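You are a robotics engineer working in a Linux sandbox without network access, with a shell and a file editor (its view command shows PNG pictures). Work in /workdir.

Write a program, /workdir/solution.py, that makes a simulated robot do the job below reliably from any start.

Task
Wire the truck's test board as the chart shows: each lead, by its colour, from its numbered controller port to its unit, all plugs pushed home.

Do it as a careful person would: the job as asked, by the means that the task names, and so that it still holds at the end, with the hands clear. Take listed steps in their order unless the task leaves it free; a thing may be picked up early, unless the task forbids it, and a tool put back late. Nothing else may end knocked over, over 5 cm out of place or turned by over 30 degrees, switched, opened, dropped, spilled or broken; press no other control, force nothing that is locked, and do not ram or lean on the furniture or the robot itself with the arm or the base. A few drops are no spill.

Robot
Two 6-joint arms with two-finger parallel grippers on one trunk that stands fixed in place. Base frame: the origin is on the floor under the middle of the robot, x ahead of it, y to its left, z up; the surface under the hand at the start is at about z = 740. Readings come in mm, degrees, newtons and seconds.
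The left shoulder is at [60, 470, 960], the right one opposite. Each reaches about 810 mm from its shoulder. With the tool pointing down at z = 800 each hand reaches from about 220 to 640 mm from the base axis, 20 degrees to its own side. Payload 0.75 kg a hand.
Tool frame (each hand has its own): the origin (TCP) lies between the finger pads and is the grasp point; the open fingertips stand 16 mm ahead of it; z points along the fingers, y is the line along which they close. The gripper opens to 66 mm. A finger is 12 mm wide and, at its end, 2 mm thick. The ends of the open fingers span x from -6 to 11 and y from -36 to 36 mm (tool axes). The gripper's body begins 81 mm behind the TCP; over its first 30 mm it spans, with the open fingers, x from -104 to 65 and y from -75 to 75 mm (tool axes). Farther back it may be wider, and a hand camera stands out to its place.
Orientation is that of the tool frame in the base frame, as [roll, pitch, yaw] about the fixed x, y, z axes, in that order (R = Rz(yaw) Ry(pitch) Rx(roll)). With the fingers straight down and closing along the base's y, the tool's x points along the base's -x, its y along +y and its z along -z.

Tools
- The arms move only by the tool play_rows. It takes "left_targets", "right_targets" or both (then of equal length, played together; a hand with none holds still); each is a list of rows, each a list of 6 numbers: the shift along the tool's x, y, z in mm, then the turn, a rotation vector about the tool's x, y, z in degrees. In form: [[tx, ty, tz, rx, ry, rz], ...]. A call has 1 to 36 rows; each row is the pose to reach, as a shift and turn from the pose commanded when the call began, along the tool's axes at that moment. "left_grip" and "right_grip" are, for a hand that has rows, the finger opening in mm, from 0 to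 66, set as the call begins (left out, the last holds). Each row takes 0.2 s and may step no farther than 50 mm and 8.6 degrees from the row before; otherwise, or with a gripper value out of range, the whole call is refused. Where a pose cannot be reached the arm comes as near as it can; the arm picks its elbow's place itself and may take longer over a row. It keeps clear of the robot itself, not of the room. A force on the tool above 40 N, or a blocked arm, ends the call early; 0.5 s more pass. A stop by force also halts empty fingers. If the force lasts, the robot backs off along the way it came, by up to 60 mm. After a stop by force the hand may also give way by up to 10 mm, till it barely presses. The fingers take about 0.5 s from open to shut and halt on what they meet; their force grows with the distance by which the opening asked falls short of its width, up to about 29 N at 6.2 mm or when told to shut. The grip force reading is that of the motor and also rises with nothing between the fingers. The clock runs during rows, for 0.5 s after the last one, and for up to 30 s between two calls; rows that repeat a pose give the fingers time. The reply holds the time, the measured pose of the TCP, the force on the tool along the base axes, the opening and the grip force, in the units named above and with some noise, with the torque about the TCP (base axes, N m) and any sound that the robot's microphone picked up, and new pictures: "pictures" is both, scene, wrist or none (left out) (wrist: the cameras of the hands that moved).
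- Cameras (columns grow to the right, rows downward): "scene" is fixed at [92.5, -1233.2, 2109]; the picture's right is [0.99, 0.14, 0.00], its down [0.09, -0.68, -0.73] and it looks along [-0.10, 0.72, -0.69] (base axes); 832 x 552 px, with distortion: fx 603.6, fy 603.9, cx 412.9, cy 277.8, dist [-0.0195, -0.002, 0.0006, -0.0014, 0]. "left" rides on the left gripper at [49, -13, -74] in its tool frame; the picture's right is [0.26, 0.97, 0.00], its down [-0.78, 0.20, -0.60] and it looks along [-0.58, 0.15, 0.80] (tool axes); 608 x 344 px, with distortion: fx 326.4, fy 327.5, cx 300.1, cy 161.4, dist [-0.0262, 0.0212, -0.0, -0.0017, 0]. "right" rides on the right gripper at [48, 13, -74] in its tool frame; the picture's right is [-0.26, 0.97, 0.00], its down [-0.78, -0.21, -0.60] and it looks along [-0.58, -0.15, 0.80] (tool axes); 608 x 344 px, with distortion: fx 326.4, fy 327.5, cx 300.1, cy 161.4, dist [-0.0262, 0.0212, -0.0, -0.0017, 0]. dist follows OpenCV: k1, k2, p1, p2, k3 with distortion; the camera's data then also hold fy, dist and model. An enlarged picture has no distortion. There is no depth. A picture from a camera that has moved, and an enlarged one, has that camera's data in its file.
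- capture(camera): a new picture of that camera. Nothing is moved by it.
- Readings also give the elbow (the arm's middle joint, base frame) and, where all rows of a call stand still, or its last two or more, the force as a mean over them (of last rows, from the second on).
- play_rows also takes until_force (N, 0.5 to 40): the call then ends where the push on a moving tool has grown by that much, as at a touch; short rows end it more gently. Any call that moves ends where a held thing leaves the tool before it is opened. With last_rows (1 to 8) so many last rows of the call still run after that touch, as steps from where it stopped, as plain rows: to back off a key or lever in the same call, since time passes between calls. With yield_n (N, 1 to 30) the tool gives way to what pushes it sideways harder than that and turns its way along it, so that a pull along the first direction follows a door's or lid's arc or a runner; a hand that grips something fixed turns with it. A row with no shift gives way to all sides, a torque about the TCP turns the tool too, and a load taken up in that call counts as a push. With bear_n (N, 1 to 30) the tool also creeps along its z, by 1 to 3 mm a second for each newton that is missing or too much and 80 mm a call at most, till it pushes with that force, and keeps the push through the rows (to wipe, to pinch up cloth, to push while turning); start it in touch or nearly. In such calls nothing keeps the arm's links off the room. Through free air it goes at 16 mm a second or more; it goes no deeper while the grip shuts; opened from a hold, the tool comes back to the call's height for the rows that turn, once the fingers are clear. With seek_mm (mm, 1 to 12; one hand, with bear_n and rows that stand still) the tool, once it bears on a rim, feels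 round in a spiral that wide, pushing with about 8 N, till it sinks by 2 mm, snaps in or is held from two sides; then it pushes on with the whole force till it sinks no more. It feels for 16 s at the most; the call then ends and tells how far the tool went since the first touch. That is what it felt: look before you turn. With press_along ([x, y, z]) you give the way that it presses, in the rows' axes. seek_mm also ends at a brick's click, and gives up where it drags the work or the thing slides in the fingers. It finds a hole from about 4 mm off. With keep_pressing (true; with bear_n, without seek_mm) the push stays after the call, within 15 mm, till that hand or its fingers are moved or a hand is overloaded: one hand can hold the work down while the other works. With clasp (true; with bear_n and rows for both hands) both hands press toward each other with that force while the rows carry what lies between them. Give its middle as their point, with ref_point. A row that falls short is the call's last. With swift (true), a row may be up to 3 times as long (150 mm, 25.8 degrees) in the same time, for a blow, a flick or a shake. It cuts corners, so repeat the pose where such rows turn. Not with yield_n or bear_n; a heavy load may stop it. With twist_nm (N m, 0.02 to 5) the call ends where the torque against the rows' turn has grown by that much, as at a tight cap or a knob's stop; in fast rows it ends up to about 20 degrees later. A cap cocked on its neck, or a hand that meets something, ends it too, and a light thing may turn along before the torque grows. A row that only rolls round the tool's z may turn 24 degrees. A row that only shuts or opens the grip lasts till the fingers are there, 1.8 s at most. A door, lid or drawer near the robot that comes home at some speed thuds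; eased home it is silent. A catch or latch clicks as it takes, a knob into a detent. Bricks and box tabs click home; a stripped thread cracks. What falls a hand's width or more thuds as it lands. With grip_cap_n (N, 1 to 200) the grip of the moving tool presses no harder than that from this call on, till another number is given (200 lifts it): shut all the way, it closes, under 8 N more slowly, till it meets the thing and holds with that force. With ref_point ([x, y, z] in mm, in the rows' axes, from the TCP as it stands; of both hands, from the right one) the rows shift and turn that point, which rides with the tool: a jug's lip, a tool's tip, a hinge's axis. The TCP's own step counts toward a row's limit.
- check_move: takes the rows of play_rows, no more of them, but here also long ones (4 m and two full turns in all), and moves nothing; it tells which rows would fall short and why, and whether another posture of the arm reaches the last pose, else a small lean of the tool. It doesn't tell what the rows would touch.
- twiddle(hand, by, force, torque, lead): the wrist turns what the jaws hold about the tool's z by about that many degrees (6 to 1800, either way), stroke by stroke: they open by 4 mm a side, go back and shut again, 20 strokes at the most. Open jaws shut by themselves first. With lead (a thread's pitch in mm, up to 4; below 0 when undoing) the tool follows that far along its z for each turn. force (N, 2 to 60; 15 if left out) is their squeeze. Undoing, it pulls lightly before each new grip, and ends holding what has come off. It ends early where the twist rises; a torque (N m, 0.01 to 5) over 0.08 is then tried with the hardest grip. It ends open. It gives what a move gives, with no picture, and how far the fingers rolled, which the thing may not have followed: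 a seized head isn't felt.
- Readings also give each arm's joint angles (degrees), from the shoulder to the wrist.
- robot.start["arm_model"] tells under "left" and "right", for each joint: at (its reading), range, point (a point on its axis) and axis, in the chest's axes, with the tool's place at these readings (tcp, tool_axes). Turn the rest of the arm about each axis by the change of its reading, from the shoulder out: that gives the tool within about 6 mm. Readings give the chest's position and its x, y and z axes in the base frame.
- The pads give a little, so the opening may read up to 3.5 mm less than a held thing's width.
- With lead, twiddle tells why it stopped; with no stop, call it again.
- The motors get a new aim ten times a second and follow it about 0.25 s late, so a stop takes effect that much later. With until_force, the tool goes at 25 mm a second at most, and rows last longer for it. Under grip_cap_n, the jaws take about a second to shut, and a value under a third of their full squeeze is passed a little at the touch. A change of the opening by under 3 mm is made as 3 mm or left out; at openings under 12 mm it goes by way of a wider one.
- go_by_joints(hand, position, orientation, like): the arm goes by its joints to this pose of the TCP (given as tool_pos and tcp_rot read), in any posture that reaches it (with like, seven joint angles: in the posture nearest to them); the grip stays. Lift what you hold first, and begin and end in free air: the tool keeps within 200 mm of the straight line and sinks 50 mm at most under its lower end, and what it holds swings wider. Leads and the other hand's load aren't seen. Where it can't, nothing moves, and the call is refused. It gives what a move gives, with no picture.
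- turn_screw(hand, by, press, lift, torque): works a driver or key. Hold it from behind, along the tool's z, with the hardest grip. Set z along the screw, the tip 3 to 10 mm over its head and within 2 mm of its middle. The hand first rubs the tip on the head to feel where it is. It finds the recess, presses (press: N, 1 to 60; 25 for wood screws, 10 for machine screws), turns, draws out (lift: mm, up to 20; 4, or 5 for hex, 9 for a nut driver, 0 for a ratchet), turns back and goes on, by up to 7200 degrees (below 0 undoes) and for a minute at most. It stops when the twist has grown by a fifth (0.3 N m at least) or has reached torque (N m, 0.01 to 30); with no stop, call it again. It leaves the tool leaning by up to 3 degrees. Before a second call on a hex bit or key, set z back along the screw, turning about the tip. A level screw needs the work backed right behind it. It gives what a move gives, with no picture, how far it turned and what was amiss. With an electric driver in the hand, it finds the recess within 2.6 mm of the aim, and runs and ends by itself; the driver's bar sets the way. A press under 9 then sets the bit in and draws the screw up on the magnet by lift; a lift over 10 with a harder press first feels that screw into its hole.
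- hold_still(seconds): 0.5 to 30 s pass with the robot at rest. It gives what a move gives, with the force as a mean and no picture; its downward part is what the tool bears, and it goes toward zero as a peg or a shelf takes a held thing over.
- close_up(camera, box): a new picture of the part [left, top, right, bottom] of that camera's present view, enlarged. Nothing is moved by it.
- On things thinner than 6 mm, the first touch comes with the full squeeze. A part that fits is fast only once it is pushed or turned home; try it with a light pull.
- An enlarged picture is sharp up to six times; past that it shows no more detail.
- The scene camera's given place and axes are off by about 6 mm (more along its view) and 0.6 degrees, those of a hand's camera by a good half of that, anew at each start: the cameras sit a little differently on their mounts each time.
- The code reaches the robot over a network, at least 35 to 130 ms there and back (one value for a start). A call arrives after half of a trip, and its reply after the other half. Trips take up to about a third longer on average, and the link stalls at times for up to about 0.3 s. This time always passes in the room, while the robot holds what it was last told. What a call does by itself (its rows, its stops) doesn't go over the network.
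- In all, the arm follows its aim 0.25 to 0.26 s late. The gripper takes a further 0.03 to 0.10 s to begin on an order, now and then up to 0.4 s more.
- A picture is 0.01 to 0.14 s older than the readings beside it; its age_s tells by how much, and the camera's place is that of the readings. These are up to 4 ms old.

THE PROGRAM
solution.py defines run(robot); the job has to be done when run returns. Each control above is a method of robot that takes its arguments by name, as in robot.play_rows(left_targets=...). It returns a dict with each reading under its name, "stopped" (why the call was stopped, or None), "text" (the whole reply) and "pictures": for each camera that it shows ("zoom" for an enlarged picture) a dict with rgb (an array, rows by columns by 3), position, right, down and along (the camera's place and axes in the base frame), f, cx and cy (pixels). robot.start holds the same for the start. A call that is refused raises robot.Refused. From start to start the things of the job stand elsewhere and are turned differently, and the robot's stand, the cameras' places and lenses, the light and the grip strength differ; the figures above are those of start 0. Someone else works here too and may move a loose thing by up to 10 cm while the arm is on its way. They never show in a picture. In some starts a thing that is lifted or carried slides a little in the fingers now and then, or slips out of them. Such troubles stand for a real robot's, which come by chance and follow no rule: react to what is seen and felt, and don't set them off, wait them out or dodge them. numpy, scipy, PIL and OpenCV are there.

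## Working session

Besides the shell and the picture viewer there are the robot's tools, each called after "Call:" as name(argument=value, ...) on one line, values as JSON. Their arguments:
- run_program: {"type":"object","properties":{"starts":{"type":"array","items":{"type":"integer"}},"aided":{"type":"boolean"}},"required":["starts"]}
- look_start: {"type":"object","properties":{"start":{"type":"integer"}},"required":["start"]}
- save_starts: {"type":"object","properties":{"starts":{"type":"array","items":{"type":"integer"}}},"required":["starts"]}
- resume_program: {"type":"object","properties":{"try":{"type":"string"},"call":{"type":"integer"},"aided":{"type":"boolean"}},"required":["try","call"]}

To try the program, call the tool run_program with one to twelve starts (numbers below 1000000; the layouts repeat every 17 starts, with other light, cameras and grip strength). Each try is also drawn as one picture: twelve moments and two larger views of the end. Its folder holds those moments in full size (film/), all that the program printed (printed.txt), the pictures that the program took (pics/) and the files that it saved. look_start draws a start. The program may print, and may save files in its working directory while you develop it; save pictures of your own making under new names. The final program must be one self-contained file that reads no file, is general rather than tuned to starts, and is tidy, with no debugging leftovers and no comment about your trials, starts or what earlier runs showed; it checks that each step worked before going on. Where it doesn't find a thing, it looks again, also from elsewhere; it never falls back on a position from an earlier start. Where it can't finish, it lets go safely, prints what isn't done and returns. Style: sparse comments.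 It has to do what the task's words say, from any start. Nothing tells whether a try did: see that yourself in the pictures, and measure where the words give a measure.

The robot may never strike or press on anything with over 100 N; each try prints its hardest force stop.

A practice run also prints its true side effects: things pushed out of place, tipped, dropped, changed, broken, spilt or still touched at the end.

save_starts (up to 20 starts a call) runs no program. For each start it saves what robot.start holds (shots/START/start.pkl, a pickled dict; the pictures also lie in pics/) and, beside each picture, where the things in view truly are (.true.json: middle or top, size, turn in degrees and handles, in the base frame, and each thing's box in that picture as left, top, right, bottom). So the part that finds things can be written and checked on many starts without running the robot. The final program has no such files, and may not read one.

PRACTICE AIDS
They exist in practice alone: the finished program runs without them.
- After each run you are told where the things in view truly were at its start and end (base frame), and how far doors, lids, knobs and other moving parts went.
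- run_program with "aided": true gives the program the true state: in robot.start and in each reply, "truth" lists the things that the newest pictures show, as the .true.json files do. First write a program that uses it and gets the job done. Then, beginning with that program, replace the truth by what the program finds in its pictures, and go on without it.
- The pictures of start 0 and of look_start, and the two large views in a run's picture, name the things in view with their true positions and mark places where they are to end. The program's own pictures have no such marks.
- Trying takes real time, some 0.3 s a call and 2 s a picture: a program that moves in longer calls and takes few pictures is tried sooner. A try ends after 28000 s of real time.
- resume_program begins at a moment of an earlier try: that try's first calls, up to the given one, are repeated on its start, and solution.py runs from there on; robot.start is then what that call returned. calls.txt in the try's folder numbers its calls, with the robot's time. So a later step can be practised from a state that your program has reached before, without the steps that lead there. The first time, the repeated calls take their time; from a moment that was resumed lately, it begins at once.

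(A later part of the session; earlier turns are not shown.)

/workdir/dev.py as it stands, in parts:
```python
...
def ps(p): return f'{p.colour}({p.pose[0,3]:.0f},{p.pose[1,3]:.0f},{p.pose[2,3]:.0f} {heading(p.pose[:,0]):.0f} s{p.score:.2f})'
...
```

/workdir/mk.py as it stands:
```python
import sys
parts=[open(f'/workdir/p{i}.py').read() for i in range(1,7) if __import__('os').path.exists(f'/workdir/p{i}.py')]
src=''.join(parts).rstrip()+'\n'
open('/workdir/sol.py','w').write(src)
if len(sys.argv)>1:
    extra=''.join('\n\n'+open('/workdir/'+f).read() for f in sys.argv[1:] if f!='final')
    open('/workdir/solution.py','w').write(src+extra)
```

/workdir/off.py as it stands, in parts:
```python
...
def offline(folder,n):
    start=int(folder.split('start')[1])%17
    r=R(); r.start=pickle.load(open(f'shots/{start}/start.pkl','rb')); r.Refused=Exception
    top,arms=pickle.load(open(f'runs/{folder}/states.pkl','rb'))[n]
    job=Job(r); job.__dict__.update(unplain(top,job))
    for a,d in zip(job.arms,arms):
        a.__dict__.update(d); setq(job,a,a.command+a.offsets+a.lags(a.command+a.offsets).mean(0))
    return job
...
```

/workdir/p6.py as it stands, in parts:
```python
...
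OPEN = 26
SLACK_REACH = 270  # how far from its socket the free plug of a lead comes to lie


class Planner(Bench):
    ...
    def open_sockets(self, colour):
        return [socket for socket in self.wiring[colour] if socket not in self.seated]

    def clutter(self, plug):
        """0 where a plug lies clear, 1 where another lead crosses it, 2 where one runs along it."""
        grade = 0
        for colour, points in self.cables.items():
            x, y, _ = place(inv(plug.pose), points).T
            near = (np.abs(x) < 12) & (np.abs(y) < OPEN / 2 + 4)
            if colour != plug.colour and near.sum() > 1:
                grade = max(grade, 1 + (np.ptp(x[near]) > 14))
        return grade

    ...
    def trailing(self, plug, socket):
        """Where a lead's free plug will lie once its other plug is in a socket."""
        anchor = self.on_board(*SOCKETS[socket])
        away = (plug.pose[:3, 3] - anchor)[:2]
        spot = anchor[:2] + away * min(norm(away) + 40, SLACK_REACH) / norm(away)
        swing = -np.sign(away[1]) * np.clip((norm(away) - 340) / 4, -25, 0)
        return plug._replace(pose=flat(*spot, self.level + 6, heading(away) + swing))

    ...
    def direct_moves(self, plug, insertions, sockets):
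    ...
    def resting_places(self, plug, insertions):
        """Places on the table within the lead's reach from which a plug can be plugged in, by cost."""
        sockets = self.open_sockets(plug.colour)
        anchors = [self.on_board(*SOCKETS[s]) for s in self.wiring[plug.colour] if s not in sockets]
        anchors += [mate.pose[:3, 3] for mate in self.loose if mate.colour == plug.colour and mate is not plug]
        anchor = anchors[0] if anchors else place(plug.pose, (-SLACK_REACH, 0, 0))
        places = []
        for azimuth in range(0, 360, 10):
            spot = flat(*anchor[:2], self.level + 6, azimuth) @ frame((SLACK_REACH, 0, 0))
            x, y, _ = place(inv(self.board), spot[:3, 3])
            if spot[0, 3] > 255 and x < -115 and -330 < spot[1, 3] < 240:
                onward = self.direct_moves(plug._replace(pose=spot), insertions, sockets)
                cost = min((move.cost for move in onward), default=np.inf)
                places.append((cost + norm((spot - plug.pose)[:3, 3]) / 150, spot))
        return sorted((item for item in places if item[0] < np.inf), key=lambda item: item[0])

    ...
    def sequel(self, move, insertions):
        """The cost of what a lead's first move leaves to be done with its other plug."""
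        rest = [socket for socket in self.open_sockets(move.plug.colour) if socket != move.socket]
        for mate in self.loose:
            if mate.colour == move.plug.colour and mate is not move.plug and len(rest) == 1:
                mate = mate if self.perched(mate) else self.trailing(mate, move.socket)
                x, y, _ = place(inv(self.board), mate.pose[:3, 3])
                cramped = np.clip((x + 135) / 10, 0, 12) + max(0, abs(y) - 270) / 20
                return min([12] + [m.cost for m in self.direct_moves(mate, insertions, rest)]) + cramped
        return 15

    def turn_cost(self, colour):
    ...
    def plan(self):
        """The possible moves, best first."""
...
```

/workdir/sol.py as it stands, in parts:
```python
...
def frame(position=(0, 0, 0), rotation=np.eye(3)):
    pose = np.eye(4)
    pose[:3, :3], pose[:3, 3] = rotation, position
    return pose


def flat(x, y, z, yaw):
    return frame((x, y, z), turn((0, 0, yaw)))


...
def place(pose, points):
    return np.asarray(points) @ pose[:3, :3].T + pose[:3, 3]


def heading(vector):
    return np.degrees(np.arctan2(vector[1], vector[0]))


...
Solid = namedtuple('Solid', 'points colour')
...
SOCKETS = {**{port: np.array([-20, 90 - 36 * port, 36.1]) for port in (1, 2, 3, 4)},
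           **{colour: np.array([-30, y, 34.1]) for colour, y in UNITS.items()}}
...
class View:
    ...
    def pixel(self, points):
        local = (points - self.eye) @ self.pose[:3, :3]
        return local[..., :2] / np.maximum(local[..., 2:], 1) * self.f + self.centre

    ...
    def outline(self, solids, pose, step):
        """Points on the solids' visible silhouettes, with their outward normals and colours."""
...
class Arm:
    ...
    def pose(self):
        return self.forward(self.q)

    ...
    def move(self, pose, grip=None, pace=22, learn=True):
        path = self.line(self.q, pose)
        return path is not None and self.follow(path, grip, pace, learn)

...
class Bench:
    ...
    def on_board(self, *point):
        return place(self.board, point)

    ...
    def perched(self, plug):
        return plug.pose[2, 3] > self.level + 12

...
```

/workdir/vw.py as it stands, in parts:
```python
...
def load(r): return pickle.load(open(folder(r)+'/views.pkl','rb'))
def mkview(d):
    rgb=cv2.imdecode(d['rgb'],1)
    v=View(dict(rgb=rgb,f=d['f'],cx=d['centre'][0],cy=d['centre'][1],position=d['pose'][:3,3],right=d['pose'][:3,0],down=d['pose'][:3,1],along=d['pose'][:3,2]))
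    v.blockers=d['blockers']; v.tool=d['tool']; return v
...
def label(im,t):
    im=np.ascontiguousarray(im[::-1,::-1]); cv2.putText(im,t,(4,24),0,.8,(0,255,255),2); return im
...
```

View /workdir/v/a.png

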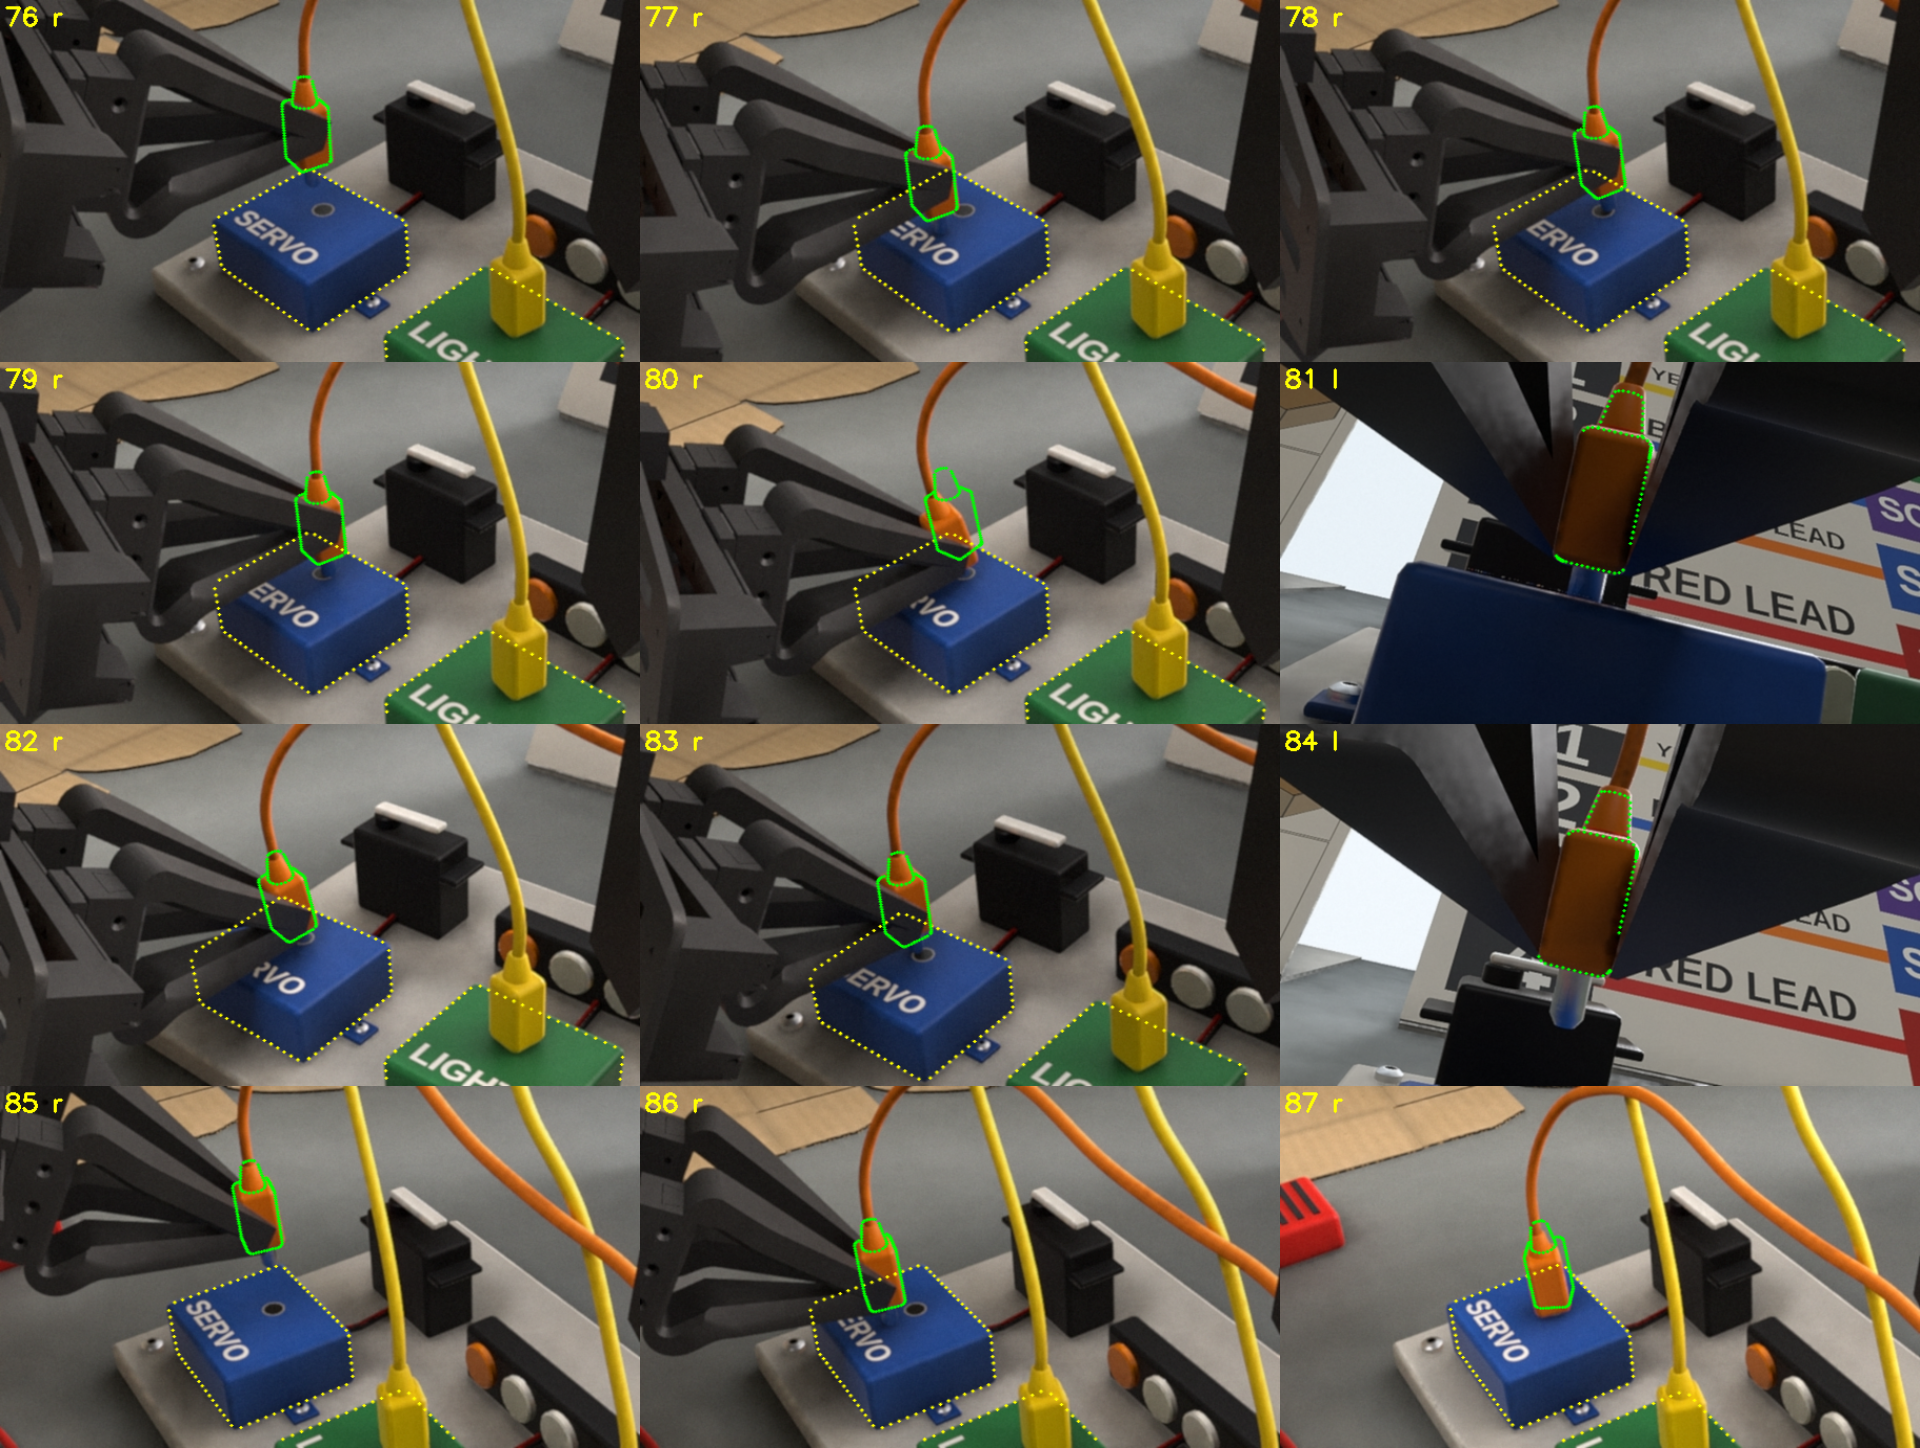

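```bash
cd /workdir && cat > t3.py <<'E'
from vw import *
V=load(sys.argv[1]); ims=[]
for k in map(int,sys.argv[2:]):
    d=V[k]; v=mkview(d); im=np.ascontiguousarray(v.rgb[...,::-1])
    P=[x for x in d.get('draw',[]) if len(x[0])<=3][-1]
    c=v.pixel(place(P[1],(8,0,0))); S=5
    x0,y0=int(c[0]-50),int(c[1]-60)
    crop=cv2.resize((255*(im[max(0,y0):y0+120,max(0,x0):x0+100]/255.)**.6).astype(np.uint8),None,fx=S,fy=S,interpolation=cv2.INTER_CUBIC)
    for p in ((21,0,0),(11,0,0),(0,0,0)):
        u=(v.pixel(place(P[1],p))-(x0,y0)+.5)*S-.5
        cv2.circle(crop,(int(u[0]),int(u[1])),3,(0,255,0),-1)
    ims.append(label(crop,str(k)))
cv2.imwrite('v/a.png',np.hstack(ims))
E
python t3.py 029_start46 77 78 79 86; grep -n "in_hand\|sight_plug" runs/029_start46/log.txt | sed -n 8,20p | cut -c1-150
```

```text
168:[154 v53] sight_plug d [-1.2 -2.1 -0.1] 1.9 tip [-12.   -1.7  -0.1] 0.89/82 0.90/55 
221:[199 v66] in_hand [ 5.13 -1.02 15.32] slant 32.9 gap 10.8 0.82/81 0.66/67 0.82/81
225:[202 v67] in_hand [ 5.99  0.03 16.91] slant 28.4 gap 10.8 0.87/74 0.87/73 0.75/64
228:[205 v68] sight_plug d [-3.1 -2.7 -1.4] -4.2 tip [-4.8 -3.8 12. ] 0.64/89 0.82/46 
233:[209 v69] sight_plug d [-1.6  1.2 -0. ] -2.3 tip [-13.4   0.6  -0. ] 0.70/113 0.66/41 
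271:[243 v74] in_hand [ 5.25  0.59 14.77] slant 23.9 gap 10.8 1.00/88 0.27/22 1.00/91
275:[246 v75] in_hand [ 6.76  0.67 14.89] slant 21.5 gap 10.8 0.95/75 0.23/19 0.95/78
278:[249 v76] sight_plug d [-2.2  3.  -1.1] -2.7 tip [-3.3  1.8 10.5] 0.79/85 0.79/41 
283:[253 v77] sight_plug d [-2.8 -3.5 -0.1] -0.8 tip [-14.7  -3.2  -0.1] 0.72/63 0.72/39 
292:[262 v78] sight_plug d [ 0.1  0.2 -0. ] 0.8 tip [ 1.1 -0.1 -0.7] 0.70/58 0.78/42 
303:[273 v79] sight_plug d [ 0.  -0.2 -0. ] -0.5 tip [-0.5 -1.5 -0.7] 0.71/59 0.75/39 
322:[292 v81] in_hand [-0.77  1.12 13.69] slant 23.3 gap 10.8 0.83/86 0.80/83 0.27/23
324:[294 v82] sight_plug d [ 2.6 -2.7 -1.4] 5.3 tip [-2.5 -0.3 -4.1] 0.83/68 0.68/58 
```

View /workdir/v/a.png

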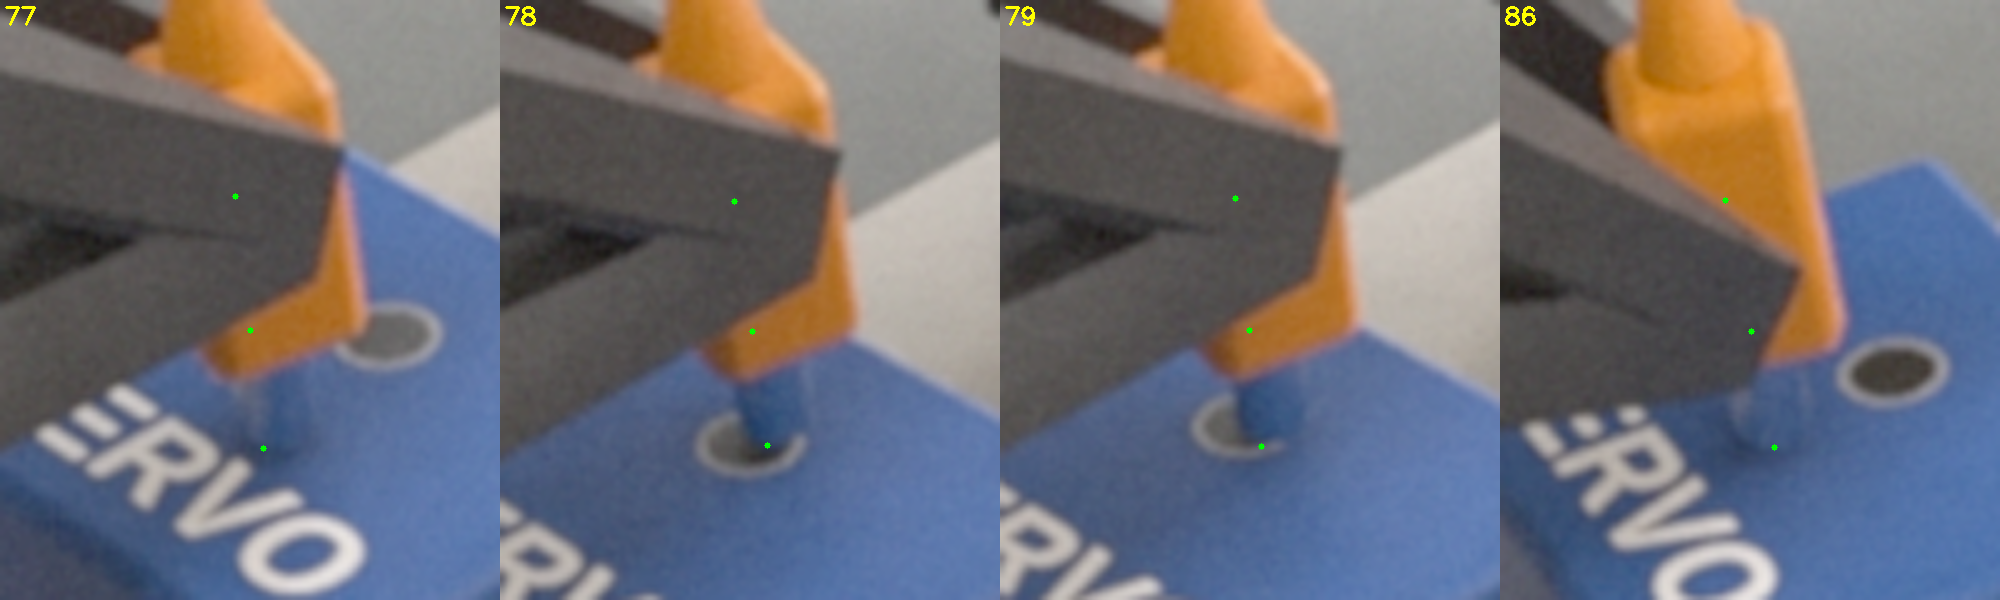

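```bash
cd /workdir && grep -n "seat_gap\|inspect\|press_again" runs/029_start46/log.txt | tail -22 | cut -c1-150; cat > t4.py <<'E'
from vw import *
V=load(sys.argv[1]); ims=[]
for k in map(int,sys.argv[2:]):
    d=V[k]; v=mkview(d); im=np.ascontiguousarray(v.rgb[...,::-1])
    P=max([x for x in d.get('draw',[]) if len(x[0])<=3],key=lambda x:x[4])
    print(k,P[3:])
    c=v.pixel(place(P[1],(0,0,0))); S=4
    x0,y0=int(c[0]-50),int(c[1]-70)
    crop=cv2.resize((255*(im[max(0,y0):y0+140,max(0,x0):x0+100]/255.)**.7).astype(np.uint8),None,fx=S,fy=S,interpolation=cv2.INTER_CUBIC)
    Q,N,C=v.outline([Solid(*s) for s in P[0]],P[1],1)
    for p in Q:
        u=(v.pixel(place(P[1],p))-(x0,y0)+.5)*S-.5
        cv2.circle(crop,(int(u[0]),int(u[1])),1,(0,255,0),-1)
    ims.append(label(crop,str(k)))
cv2.imwrite('v/a.png',np.hstack(ims))
E
python t4.py 029_start46 87 165 166 168 163
```

```text
689:[633 v159] inspect red 0.23085383046543484
690:[635 v160] seat_gap 0.8 0.75/176 0.89/90 0.89/92 0.89/93 0.37/39 
691:[635 v160] inspect 4 0.8283369805820939
692:[637 v161] seat_gap 0.4 0.74/167 0.87/90 0.87/90 0.88/93 0.35/36 
693:[637 v161] inspect 3 0.3783673714017368
694:[641 v162] seat_gap 0.2 0.65/190 0.90/94 0.90/94 0.90/93 0.58/60 
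695:[641 v162] inspect 2 0.16503340230951835
696:[643 v163] seat_gap 0.2 0.67/183 0.91/97 0.91/97 0.92/99 0.52/57 
697:[643 v163] inspect 1 0.24385442114407851
698:[645 v164] seat_gap 0.5 0.68/184 0.90/95 0.90/95 0.91/96 0.46/48 
699:[645 v164] inspect green 0.5286929265574827
700:[647 v165] seat_gap 1.4 0.65/158 0.87/92 0.87/91 0.88/93 0.53/57 
701:[649 v166] seat_gap 1.4 0.80/90 0.91/95 0.92/97 0.92/96 0.62/65 
702:[649 v166] inspect blue 1.373017361374309
713:[660 v166] press_again blue 1.373017361374309
714:[662 v167] seat_gap 1.3 0.67/163 0.88/93 0.88/93 0.87/92 0.54/57 
715:[664 v168] seat_gap 1.4 0.75/85 0.90/95 0.90/93 0.90/95 0.63/66 
716:[664 v168] inspect blue 1.346187377122078
727:[675 v168] press_again blue 1.346187377122078
728:[677 v169] seat_gap 1.3 0.67/162 0.87/92 0.86/90 0.86/90 0.42/44 
729:[679 v170] seat_gap 1.4 0.79/90 0.93/98 0.93/99 0.93/99 0.63/66 
730:[679 v170] inspect blue 1.2974094571251271
87 (0.875, 98, array([-1.4 ,  0.62,  1.06,  5.88,  4.08, -1.61]))
165 (0.8773584905660378, 93, array([ 0.06, -0.1 , -4.61, 13.56, -0.01,  0.35]))
166 (0.9238095238095239, 97, array([ 0.03, -0.12, -1.63,  4.93, -0.84, -0.05]))
168 (0.9047619047619048, 95, array([ 0.06, -0.15,  1.36,  4.61, -1.02, -0.05]))
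163 (0.9166666666666666, 99, array([  0.05,  -0.04,  -5.76, -10.45,  -0.46,  -1.87]))
```

View /workdir/v/a.png

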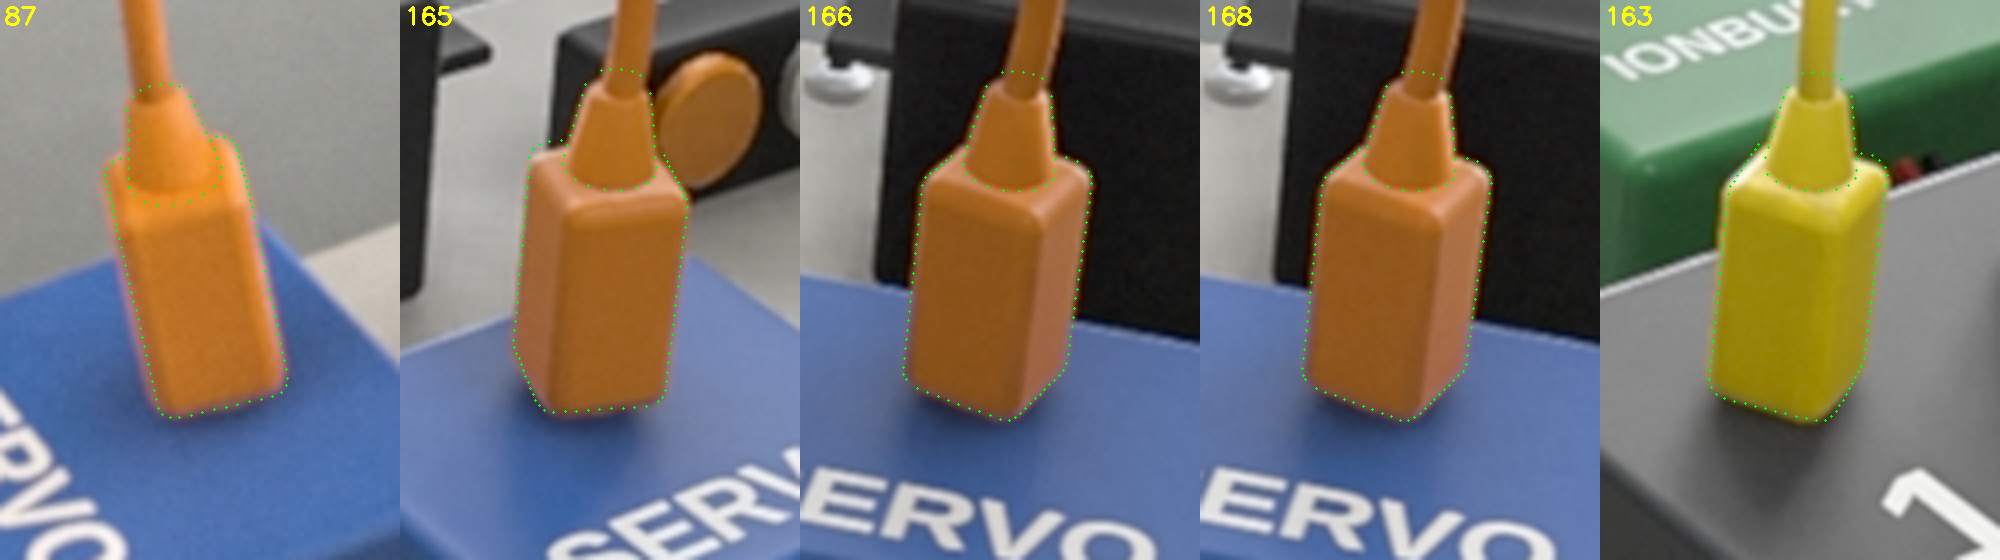

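```bash
cd /workdir && grep -E "plan|survey|take|lay_down" runs/029_start47/log.txt | cut -c1-230 | sed -n 1,60p
```

```text
[118 v49] survey blue(326,191,744 96 s0.92) blue(362,-150,744 -84 s0.92) yellow(287,-112,744 -85 s0.91) yellow(260,230,744 94 s0.89) red(363,-10,744 -92 s0.86) orange(261,-39,744 -85 s0.82) red(380,333,744 86 s0.75) []
[118 v49] plan 2.7 l yellow(287,-112,744 -85 s0.91) (28,) ->1; 72
[130 v52] take True
[168 v58] survey blue(324,193,744 96 s0.91) blue(363,-151,744 -83 s0.87) yellow(288,241,744 158 s0.80) red(378,333,744 87 s0.64) red(364,-10,744 -92 s0.60) []
[168 v58] plan -24.9 l yellow(288,241,744 158 s0.80) (28,) ->green; 33
[178 v61] take True
[223 v74] survey blue(362,-150,744 -84 s0.93) blue(326,191,744 97 s0.93) red(364,-10,744 -92 s0.84) orange(261,-39,744 -85 s0.82) red(378,333,744 88 s0.68) orange(230,304,744 95 s0.52) []
[223 v74] plan 4.9 l red(378,333,744 88 s0.68) (28,) ->4; 85
[235 v77] take True
[268 v82] survey blue(326,191,744 95 s0.86) blue(362,-150,744 -77 s0.82) red(361,-57,744 -176 s0.55) []
[268 v82] plan -21.1 r red(361,-57,744 -176 s0.55) (17,) ->red; 15
[305 v91] take False
[307 v92] survey blue(361,-151,744 -71 s0.83) red(398,-88,744 154 s0.81) blue(324,190,744 95 s0.76) orange(260,-38,744 -84 s0.59) []
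[307 v92] plan -21.1 r red(398,-88,744 154 s0.81) (17,) ->red; 38
[317 v95] take True
[366 v109] survey blue(361,-150,744 -74 s0.93) blue(324,192,744 96 s0.91) orange(261,-39,744 -85 s0.82) orange(230,304,744 94 s0.51) []
[366 v109] plan 11.6 r blue(361,-150,744 -74 s0.93) (28,) ->purple; 70
[378 v112] take True
[412 v117] survey blue(350,75,744 122 s0.81) orange(260,-37,744 -85 s0.60) []
[412 v117] plan -22.3 r blue(350,75,744 122 s0.81) (28,) ->2; 28
[422 v120] take True
[465 v128] survey orange(261,-37,744 -84 s0.63) orange(230,304,744 94 s0.51) []
[465 v128] plan 34.1 r orange(261,-37,744 -84 s0.63) (-14, 0, 0) ->(array([276.,  38.]), -80); 58
[476 v130] take True
[481 v130] lay_down
[493 v134] survey orange(234,343,744 57 s0.56) orange(277,33,744 -60 s0.52) []
[493 v134] plan 34.5 r orange(277,33,744 -60 s0.52) (-14, 0, 0) ->(array([281.,  77.]), -80); 48
[504 v136] take True
[509 v136] lay_down
[521 v140] survey orange(235,373,744 53 s0.54) orange(281,66,744 -59 s0.53) []
[521 v140] plan 35.4 r orange(281,66,744 -59 s0.53) (-28, 0, 0) ->(array([282., 107.]), -80); 54
[532 v142] take True
[537 v142] lay_down
[549 v146] survey orange(285,98,744 -58 s0.54) orange(235,402,744 51 s0.51) []
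[549 v146] plan 35.8 l orange(285,98,744 -58 s0.54) (14, 25, 0) ->(array([282., 136.]), -80); 50
[553 v147] take False
[559 v149] survey orange(235,402,744 52 s0.55) orange(285,98,744 -57 s0.54) []
[559 v149] plan 38.3 r orange(285,98,744 -57 s0.54) (-28, 0, 0) ->(array([281., 136.]), -80); 50
[570 v151] take True
[575 v151] lay_down
[587 v155] survey orange(284,126,744 -57 s0.53) orange(234,429,744 52 s0.52) []
[587 v155] plan 35.3 l orange(284,126,744 -57 s0.53) (14, 25, 0) ->(array([280., 163.]), -80); 48
[596 v157] take True
[601 v157] lay_down
[656 v175] survey orange(282,155,743 -53 s0.73) []
[656 v175] plan 0
[711 v193] survey orange(281,155,743 -52 s0.72) []
[711 v193] plan 0
[772 v217] survey orange(281,153,744 -53 s0.85) []
[772 v217] plan 0
```

```bash
cd /workdir && ls runs/029_start47 runs/029_start47/film; python - <<'E'
import cv2,glob,numpy as np
fs=sorted(glob.glob('runs/029_start47/film/*'))
ims=[cv2.imread(f) for f in fs]
print([i.shape for i in ims])
E
```

```text
runs/029_start47:
calls.txt
film
film.png
log.txt
pics
printed.txt
sight.pkl
solution.py
states.pkl
views.pkl

runs/029_start47/film:
00_0s.png
01_38s.png
02_97s.png
03_153s.png
04_252s.png
05_359s.png
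06_560s.png
07_779s.png
08_969s.png
09_1133s.png
10_1403s.png
11_1608s.png
[(400, 640, 3), (400, 640, 3), (400, 640, 3), (400, 640, 3), (400, 640, 3), (400, 640, 3), (400, 640, 3), (400, 640, 3), (400, 640, 3), (400, 640, 3), (400, 640, 3), (400, 640, 3)]
```

```bash
cd /workdir && python - <<'E'
import cv2,glob,numpy as np
fs=sorted(glob.glob('runs/029_start47/film/*'))
ims=[cv2.imread(fs[i]) for i in (0,7,9,11)]
ims=[cv2.resize(i,None,fx=1.3,fy=1.3) for i in ims]
cv2.imwrite('v/a.png',np.vstack([np.hstack(ims[:2]),np.hstack(ims[2:])]))
E
python - <<'E'
import json,glob
for s in range(17):
    f=glob.glob(f'/workdir/shots/{s}/pics/*scene*.true.json')[0]
    T=json.load(open(f)); T=T if isinstance(T,list) else T.get('things',T)
    if s==0: print([t['name'] for t in T]); print([t for t in T if 'plug' in t['name']][:1])
    b=[t for t in T if 'board' in t['name']]
    print(s,[(t['name'][0],[int(x) for x in t['centre'][:2]]) for t in T if t['name'].endswith('plug')], [(t['centre'][:2],t.get('turn')) for t in b][:1])
E
```

```text
['orange lead', 'orange plug', 'orange plug', 'yellow lead', 'yellow plug', 'yellow plug', 'red lead', 'red plug', 'red plug', 'blue lead', 'blue plug', 'blue plug', 'test board', 'printed battery cover']
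[{'name': 'orange plug', 'centre': [376.0, 194.0, 746.0], 'size': [12.0, 12.0, 40.0], 'yaw': -84.0, 'tilt': 90, 'foot_top_z': [740.0, 752.0], 'box': [559, 290, 563, 299]}]
0 [('o', [376, 194]), ('o', [351, -150]), ('y', [273, 182]), ('y', [279, -163]), ('r', [444, 224]), ('r', [411, -120]), ('b', [408, 103]), ('b', [338, -234])] [([572.0, -1.0], None)]
1 [('o', [282, 256]), ('y', [320, 248]), ('r', [370, 197]), ('r', [400, -148]), ('b', [323, 155]), ('b', [257, -184])] [([516.0, 96.0], None)]
2 [('o', [344, 178]), ('o', [370, -166]), ('y', [255, 113]), ('y', [297, -230]), ('r', [370, 237]), ('r', [378, -109]), ('b', [341, 107]), ('b', [334, -239])] [([494.0, 34.0], None)]
3 [('o', [333, 316]), ('o', [352, -29]), ('y', [349, -208]), ('r', [371, 241]), ('r', [450, -93]), ('b', [452, 92]), ('b', [384, -246])] [([555.0, 52.0], None)]
4 [('o', [290, 194]), ('o', [385, -139]), ('y', [329, 219]), ('y', [298, -119]), ('r', [302, -69]), ('b', [367, 131]), ('b', [369, -213])] [([501.0, 75.0], None)]
5 [('o', [336, 203]), ('o', [311, -142]), ('y', [311, 127]), ('y', [314, -218]), ('r', [383, 182]), ('r', [409, -162]), ('b', [366, 52]), ('b', [407, -291])] [([558.0, -62.0], None)]
6 [('o', [293, 216]), ('o', [305, -129]), ('y', [314, -62]), ('r', [386, 230]), ('r', [385, -115]), ('b', [331, 193]), ('b', [353, -151])] [([515.0, 54.0], None)]
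7 [('r', [360, -11]), ('b', [409, 198]), ('b', [399, -147])] [([528.0, 91.0], None)]
8 [('o', [317, -105]), ('y', [266, -180]), ('r', [353, 247]), ('r', [378, -97]), ('b', [312, 158]), ('b', [310, -182])] [([505.0, 72.0], None)]
9 [('o', [344, 172]), ('o', [370, -173]), ('y', [282, 94]), ('y', [363, -241]), ('r', [377, 94]), ('r', [412, -250]), ('b', [401, 30]), ('b', [438, -314])] [([571.0, -86.0], None)]
10 [('o', [456, 151]), ('o', [420, -192]), ('y', [276, -211]), ('r', [442, 272]), ('r', [475, -72]), ('b', [467, 82]), ('b', [383, -252])] [([578.0, 14.0], None)]
11 [('o', [343, 138]), ('o', [338, -207]), ('y', [307, 118]), ('y', [304, -228]), ('r', [408, 209]), ('r', [391, -112]), ('b', [384, 117]), ('b', [412, -224])] [([554.0, -8.0], None)]
12 [('o', [378, 175]), ('o', [341, -169]), ('y', [292, 148]), ('y', [278, -198]), ('r', [406, 299]), ('r', [442, -43]), ('b', [444, 157]), ('b', [428, -188])] [([561.0, -10.0], None)]
13 [('o', [237, 302]), ('y', [265, 229]), ('y', [293, -115]), ('r', [385, 332]), ('r', [369, -13]), ('b', [368, -154])] [([522.0, 38.0], None)]
14 [('o', [246, 221]), ('o', [310, -119]), ('y', [268, 37]), ('y', [307, -307]), ('r', [341, 158]), ('r', [326, -188]), ('b', [333, 95]), ('b', [367, -248])] [([517.0, -7.0], None)]
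15 [('o', [349, 387]), ('o', [316, 43]), ('y', [288, -32]), ('r', [385, 369]), ('r', [377, 24]), ('b', [350, 266]), ('b', [367, -79])] [([494.0, 126.0], None)]
16 [('o', [293, 213]), ('o', [290, -132]), ('y', [245, 189]), ('y', [259, -156]), ('r', [377, 173]), ('r', [356, -172]), ('b', [337, 55]), ('b', [307, -289])] [([512.0, -61.0], None)]
```

View /workdir/v/a.png

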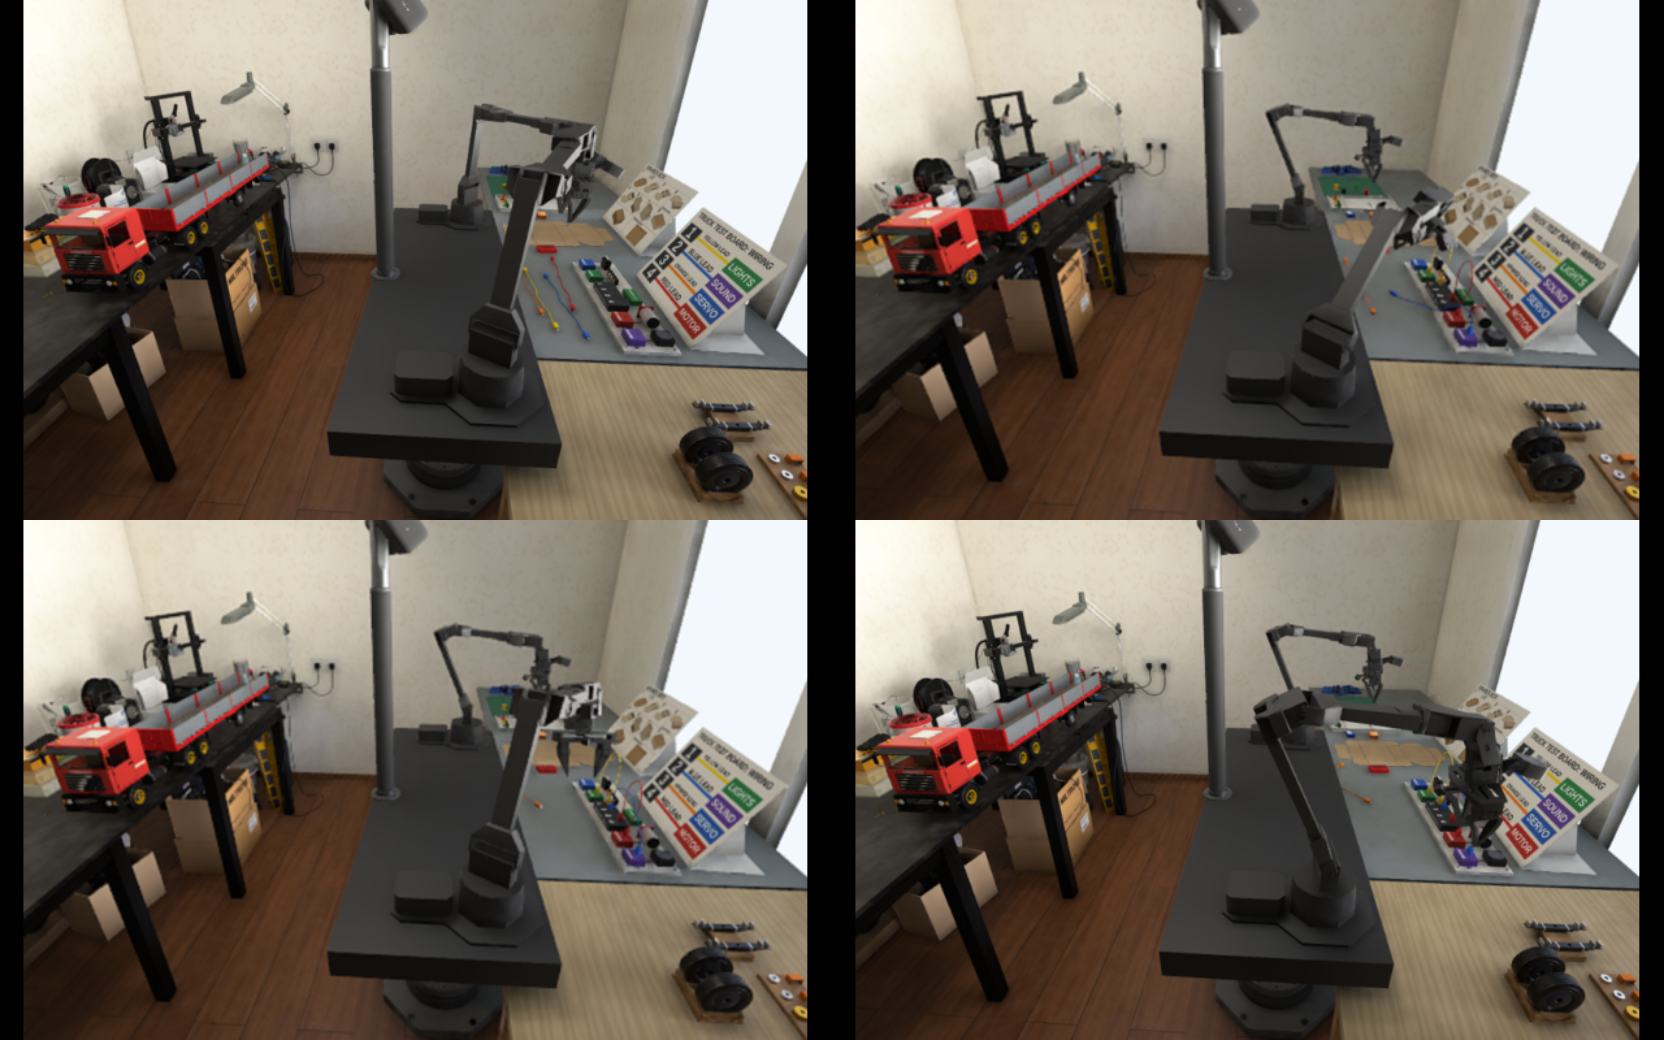

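```bash
cd /workdir && cat > ed.py <<'E'
def sub(fn, old, new):
    s = open('/workdir/' + fn).read()
    assert s.count(old) == 1, (fn, s.count(old), old)
    open('/workdir/' + fn, 'w').write(s.replace(old, new))
E
python - <<'E'
from ed import sub
sub('p6.py','''        """Places on the table within the lead's reach from which a plug can be plugged in, by cost."""
        sockets = self.open_sockets(plug.colour)
        anchors = [self.on_board(*SOCKETS[s]) for s in self.wiring[plug.colour] if s not in sockets]
        anchors += [mate.pose[:3, 3] for mate in self.loose if mate.colour == plug.colour and mate is not plug]
        anchor = anchors[0] if anchors else place(plug.pose, (-SLACK_REACH, 0, 0))
        places = []
        for azimuth in range(0, 360, 10):
            spot = flat(*anchor[:2], self.level + 6, azimuth) @ frame((SLACK_REACH, 0, 0))
''','''        """Places on the table, with the lead drawn out, from which a plug can be plugged in, by cost."""
        sockets = self.open_sockets(plug.colour)
        fixed = [self.on_board(*SOCKETS[s]) for s in self.wiring[plug.colour] if s not in sockets]
        anchors = fixed + [mate.pose[:3, 3] for mate in self.mates(plug)]
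        anchor = anchors[0] if anchors else place(plug.pose, (-LOOSE_SPAN, 0, 0))
        reaches = [SLACK_REACH] if fixed else LOOSE_SPAN + np.array([5, 40, 75])
        places = []
        for azimuth, reach in itertools.product(range(0, 360, 10), reaches):
            spot = flat(*anchor[:2], self.level + 6, azimuth) @ frame((reach, 0, 0))
''')
sub('p6.py','''    def clutter(self, plug):''','''    def mates(self, plug):
        return [mate for mate in self.loose if mate.colour == plug.colour and mate is not plug]

    def clutter(self, plug):''')
sub('p6.py','''        for mate in self.loose:
            if mate.colour == move.plug.colour and mate is not move.plug and len(rest) == 1:
                mate = mate if self.perched(mate) else self.trailing(mate, move.socket)
                x, y, _ = place(inv(self.board), mate.pose[:3, 3])
                cramped = np.clip((x + 135) / 10, 0, 12) + max(0, abs(y) - 270) / 20
                return min([12] + [m.cost for m in self.direct_moves(mate, insertions, rest)]) + cramped
        return 15
''','''        mates = self.mates(move.plug)
        if len(rest) != 1 or not mates:
            return 15
        mate = mates[0] if self.perched(mates[0]) else self.trailing(mates[0], move.socket)
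        x, y, _ = place(inv(self.board), mate.pose[:3, 3])
        cramped = np.clip((x + 135) / 10, 0, 12) + max(0, abs(y) - 270) / 20
        return min([12] + [m.cost for m in self.direct_moves(mate, insertions, rest)]) + cramped
''')
sub('p6.py','''SLACK_REACH = 270  # how far from its socket the free plug of a lead comes to lie
''','''SLACK_REACH = 270  # how far from its socket the free plug of a lead comes to lie
LOOSE_SPAN = 345  # how far apart the plugs of a loose lead lie
''')
E
python mk.py
cat > t5.py <<'E'
from off import *
for n in (465,493,521,549,587,656):
    job=offline('029_start47',n)
    t=time.time(); M=job.plan(); print(n,[ps(p) for p in job.loose],time.time()-t)
    for m in M[:3]: print('   ',f'{m.cost:.1f} {m.arm.name[0]} {ps(m.plug)} {m.style} ->{m.socket if m.spot is None else (m.spot[:2, 3].round(), round(heading(m.spot[:, 0])))};')
E
python t5.py | grep -v "^\["
```

```text
465 ['orange(261,-37,744 -84 s0.63)', 'orange(230,304,744 94 s0.51)'] 0.4920022487640381
    37.0 l orange(261,-37,744 -84 s0.63) (28, 25, 0) ->(array([296., -75.]), -80);
    37.1 l orange(261,-37,744 -84 s0.63) (14, 25, 0) ->(array([349., -25.]), -70);
    37.7 r orange(261,-37,744 -84 s0.63) (-28, 0, 0) ->(array([296., -75.]), -80);
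493 ['orange(234,343,744 57 s0.56)', 'orange(277,33,744 -60 s0.52)'] 0.5634300708770752
    36.3 r orange(277,33,744 -60 s0.52) (0, 0, 0) ->(array([307., -70.]), -80);
    36.5 r orange(277,33,744 -60 s0.52) (0, 0, 0) ->(array([378., -51.]), -70);
    36.5 r orange(277,33,744 -60 s0.52) (0, 0, 0) ->(array([295.,  -1.]), -80);
521 ['orange(235,373,744 53 s0.54)', 'orange(281,66,744 -59 s0.53)'] 0.5456373691558838
    37.1 l orange(281,66,744 -59 s0.53) (14, 25, 0) ->(array([302.,  -6.]), -80);
    37.1 l orange(281,66,744 -59 s0.53) (14, 25, 0) ->(array([308., -41.]), -80);
    37.1 l orange(281,66,744 -59 s0.53) (14, 25, 0) ->(array([296.,  28.]), -80);
549 ['orange(285,98,744 -58 s0.54)', 'orange(235,402,744 51 s0.51)'] 0.5724935531616211
    36.8 r orange(285,98,744 -58 s0.54) (-28, 0, 0) ->(array([302.,  22.]), -80);
    36.8 r orange(285,98,744 -58 s0.54) (-28, 0, 0) ->(array([366.,  40.]), -70);
    36.8 r orange(285,98,744 -58 s0.54) (-28, 0, 0) ->(array([308., -12.]), -80);
587 ['orange(284,126,744 -57 s0.53)', 'orange(234,429,744 52 s0.52)'] 0.5561397075653076
    40.1 l orange(284,126,744 -57 s0.53) (28, 25, 0) ->(array([307.,  15.]), -80);
    40.2 l orange(284,126,744 -57 s0.53) (0, 25, 0) ->(array([307.,  15.]), -80);
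    40.3 l orange(284,126,744 -57 s0.53) (28, 25, 0) ->(array([300.,  49.]), -80);
656 ['orange(282,155,743 -53 s0.73)'] 0.16857290267944336
```

```bash
cd /workdir && cat > t6.py <<'E'
from off import *
job=offline('029_start47',465); plug=job.loose[0]; job.tried=[]; job.cables={}; job.loose=[]
ins={}
for x in (260,300,340,380):
  print('x',x,'   headings',list(range(-180,180,15)))
  for y in (-250,-120,-40,40,120,250):
    row=[]
    for h in range(-180,180,15):
        c=min([m.cost for m in job.direct_moves(plug._replace(pose=flat(x,y,job.level+6,h)),ins,[3,'blue'])],default=np.inf)
        row.append('  .' if c==np.inf else f'{c:3.0f}')
    print(f'{y:5d}',' '.join(row))
E
python t6.py | grep -v "^\["
```

```text
x 260    headings [-180, -165, -150, -135, -120, -105, -90, -75, -60, -45, -30, -15, 0, 15, 30, 45, 60, 75, 90, 105, 120, 135, 150, 165]
 -250   0   0   0   0   0   0   .   .   .   .   .   .   .   .   .   .   .   .   .   0   0   0   0   0
 -120   0   0   0   0   0   0   .   .   .   .   .   .   .   .   .   .   .   .   .   0   0   0   0   0
  -40   0   0   0   0   0   0   .   .   .   .   .   .   .   .   .   .   .   .   .   0   0   0   0   0
   40   0   0   0   0   0   0   .   .   .   .   .   .   .   .   .   .   .   .   .   0   0   0   0   0
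  120   0   0   0   0   0   0   .   .   .   .   .   .   .   .   .   .   .   .   .   0   0   0   0   0
  250   0   0   0   0   0   0   .   .   .   .   .   .   .   .   .   .   .   .   .   0   0   0   0   0
x 300    headings [-180, -165, -150, -135, -120, -105, -90, -75, -60, -45, -30, -15, 0, 15, 30, 45, 60, 75, 90, 105, 120, 135, 150, 165]
 -250   0   1   0   0   0   0   0   0   0   .   .   .   .   .   .   .   2   1   0   0   0   0   0   0
 -120   1   1   0   0   0   0   0   0   0   .   .   .   .   .   .   .   .   3   1   0   0   0   0   1
  -40   1   1   1   0   0   0   0   1   0   .   .   .   .   .   .   .   .   2   1   0   0   0   0   1
   40   1   1   0   0   0   0   0   1   .   .   .   .   .   .   .   .   0   1   0   0   0   0   1   1
  120   1   1   0   0   0   0   0   3  13   .   .   .   .   .   .   .   0   0   0   0   0   0   0   1
  250   1   1   0   0   0   0   0   1   2   .   .   .   .   .   .   .   0   0   0   0   0   0   0   1
x 340    headings [-180, -165, -150, -135, -120, -105, -90, -75, -60, -45, -30, -15, 0, 15, 30, 45, 60, 75, 90, 105, 120, 135, 150, 165]
 -250   0   2   4   1   0   0   0   0   0   0   0   3   4  11   .   .   2   1   0   0   0   0   0   0
 -120   4   5   2   1   0   0   0   0   0   0   0   3   3   3   2   4   6   2   0   0   0   1   4   4
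  -40   4   5   5   2   0   0   0   0   1   0   0   3   3   3   1   1   .   1   0   0   0   1   4   4
   40   4   4   2   1   0   0   0   1  17   1   0   3   3   3   0   0   1   0   0   0   0   2   5   4
  120   4   4   3   1   0   0   0   2   4  12   2   3   3   3   0   0   0   0   0   0   0   1   2   4
  250   1   1   0   0   0   0   0   0   2   .   .  11   3   3   0   0   0   0   0   0   0   1   3   2
x 380    headings [-180, -165, -150, -135, -120, -105, -90, -75, -60, -45, -30, -15, 0, 15, 30, 45, 60, 75, 90, 105, 120, 135, 150, 165]
 -250   1   4   .   5   1   0   0   0   0   0   0   0   1   3   .   .   1   0   0   0   0   0   0   0
 -120   4   5   3   4   2   1   0   0   0   0   0   0   0   0   2  11   2   1   0   0   0   1   .   5
  -40   7   .   .   .   2   0   0   0   3   0   0   0   0   0   1   1  10   1   0   0   2   2   5   5
   40   .   .   .   2   2   0   0   0   2   2   0   0   0   0   0   0   3   0   0   0   3   .   .   .
  120   4   4   .   1   1   0   0   1   2   .   2   0   0   0   0   0   0   0   0   1   2   3   .   .
  250   4   3   1   0   0   0   0   0   1  11   .   2   1   0   0   0   0   0   0   0   1   4   .   3
```

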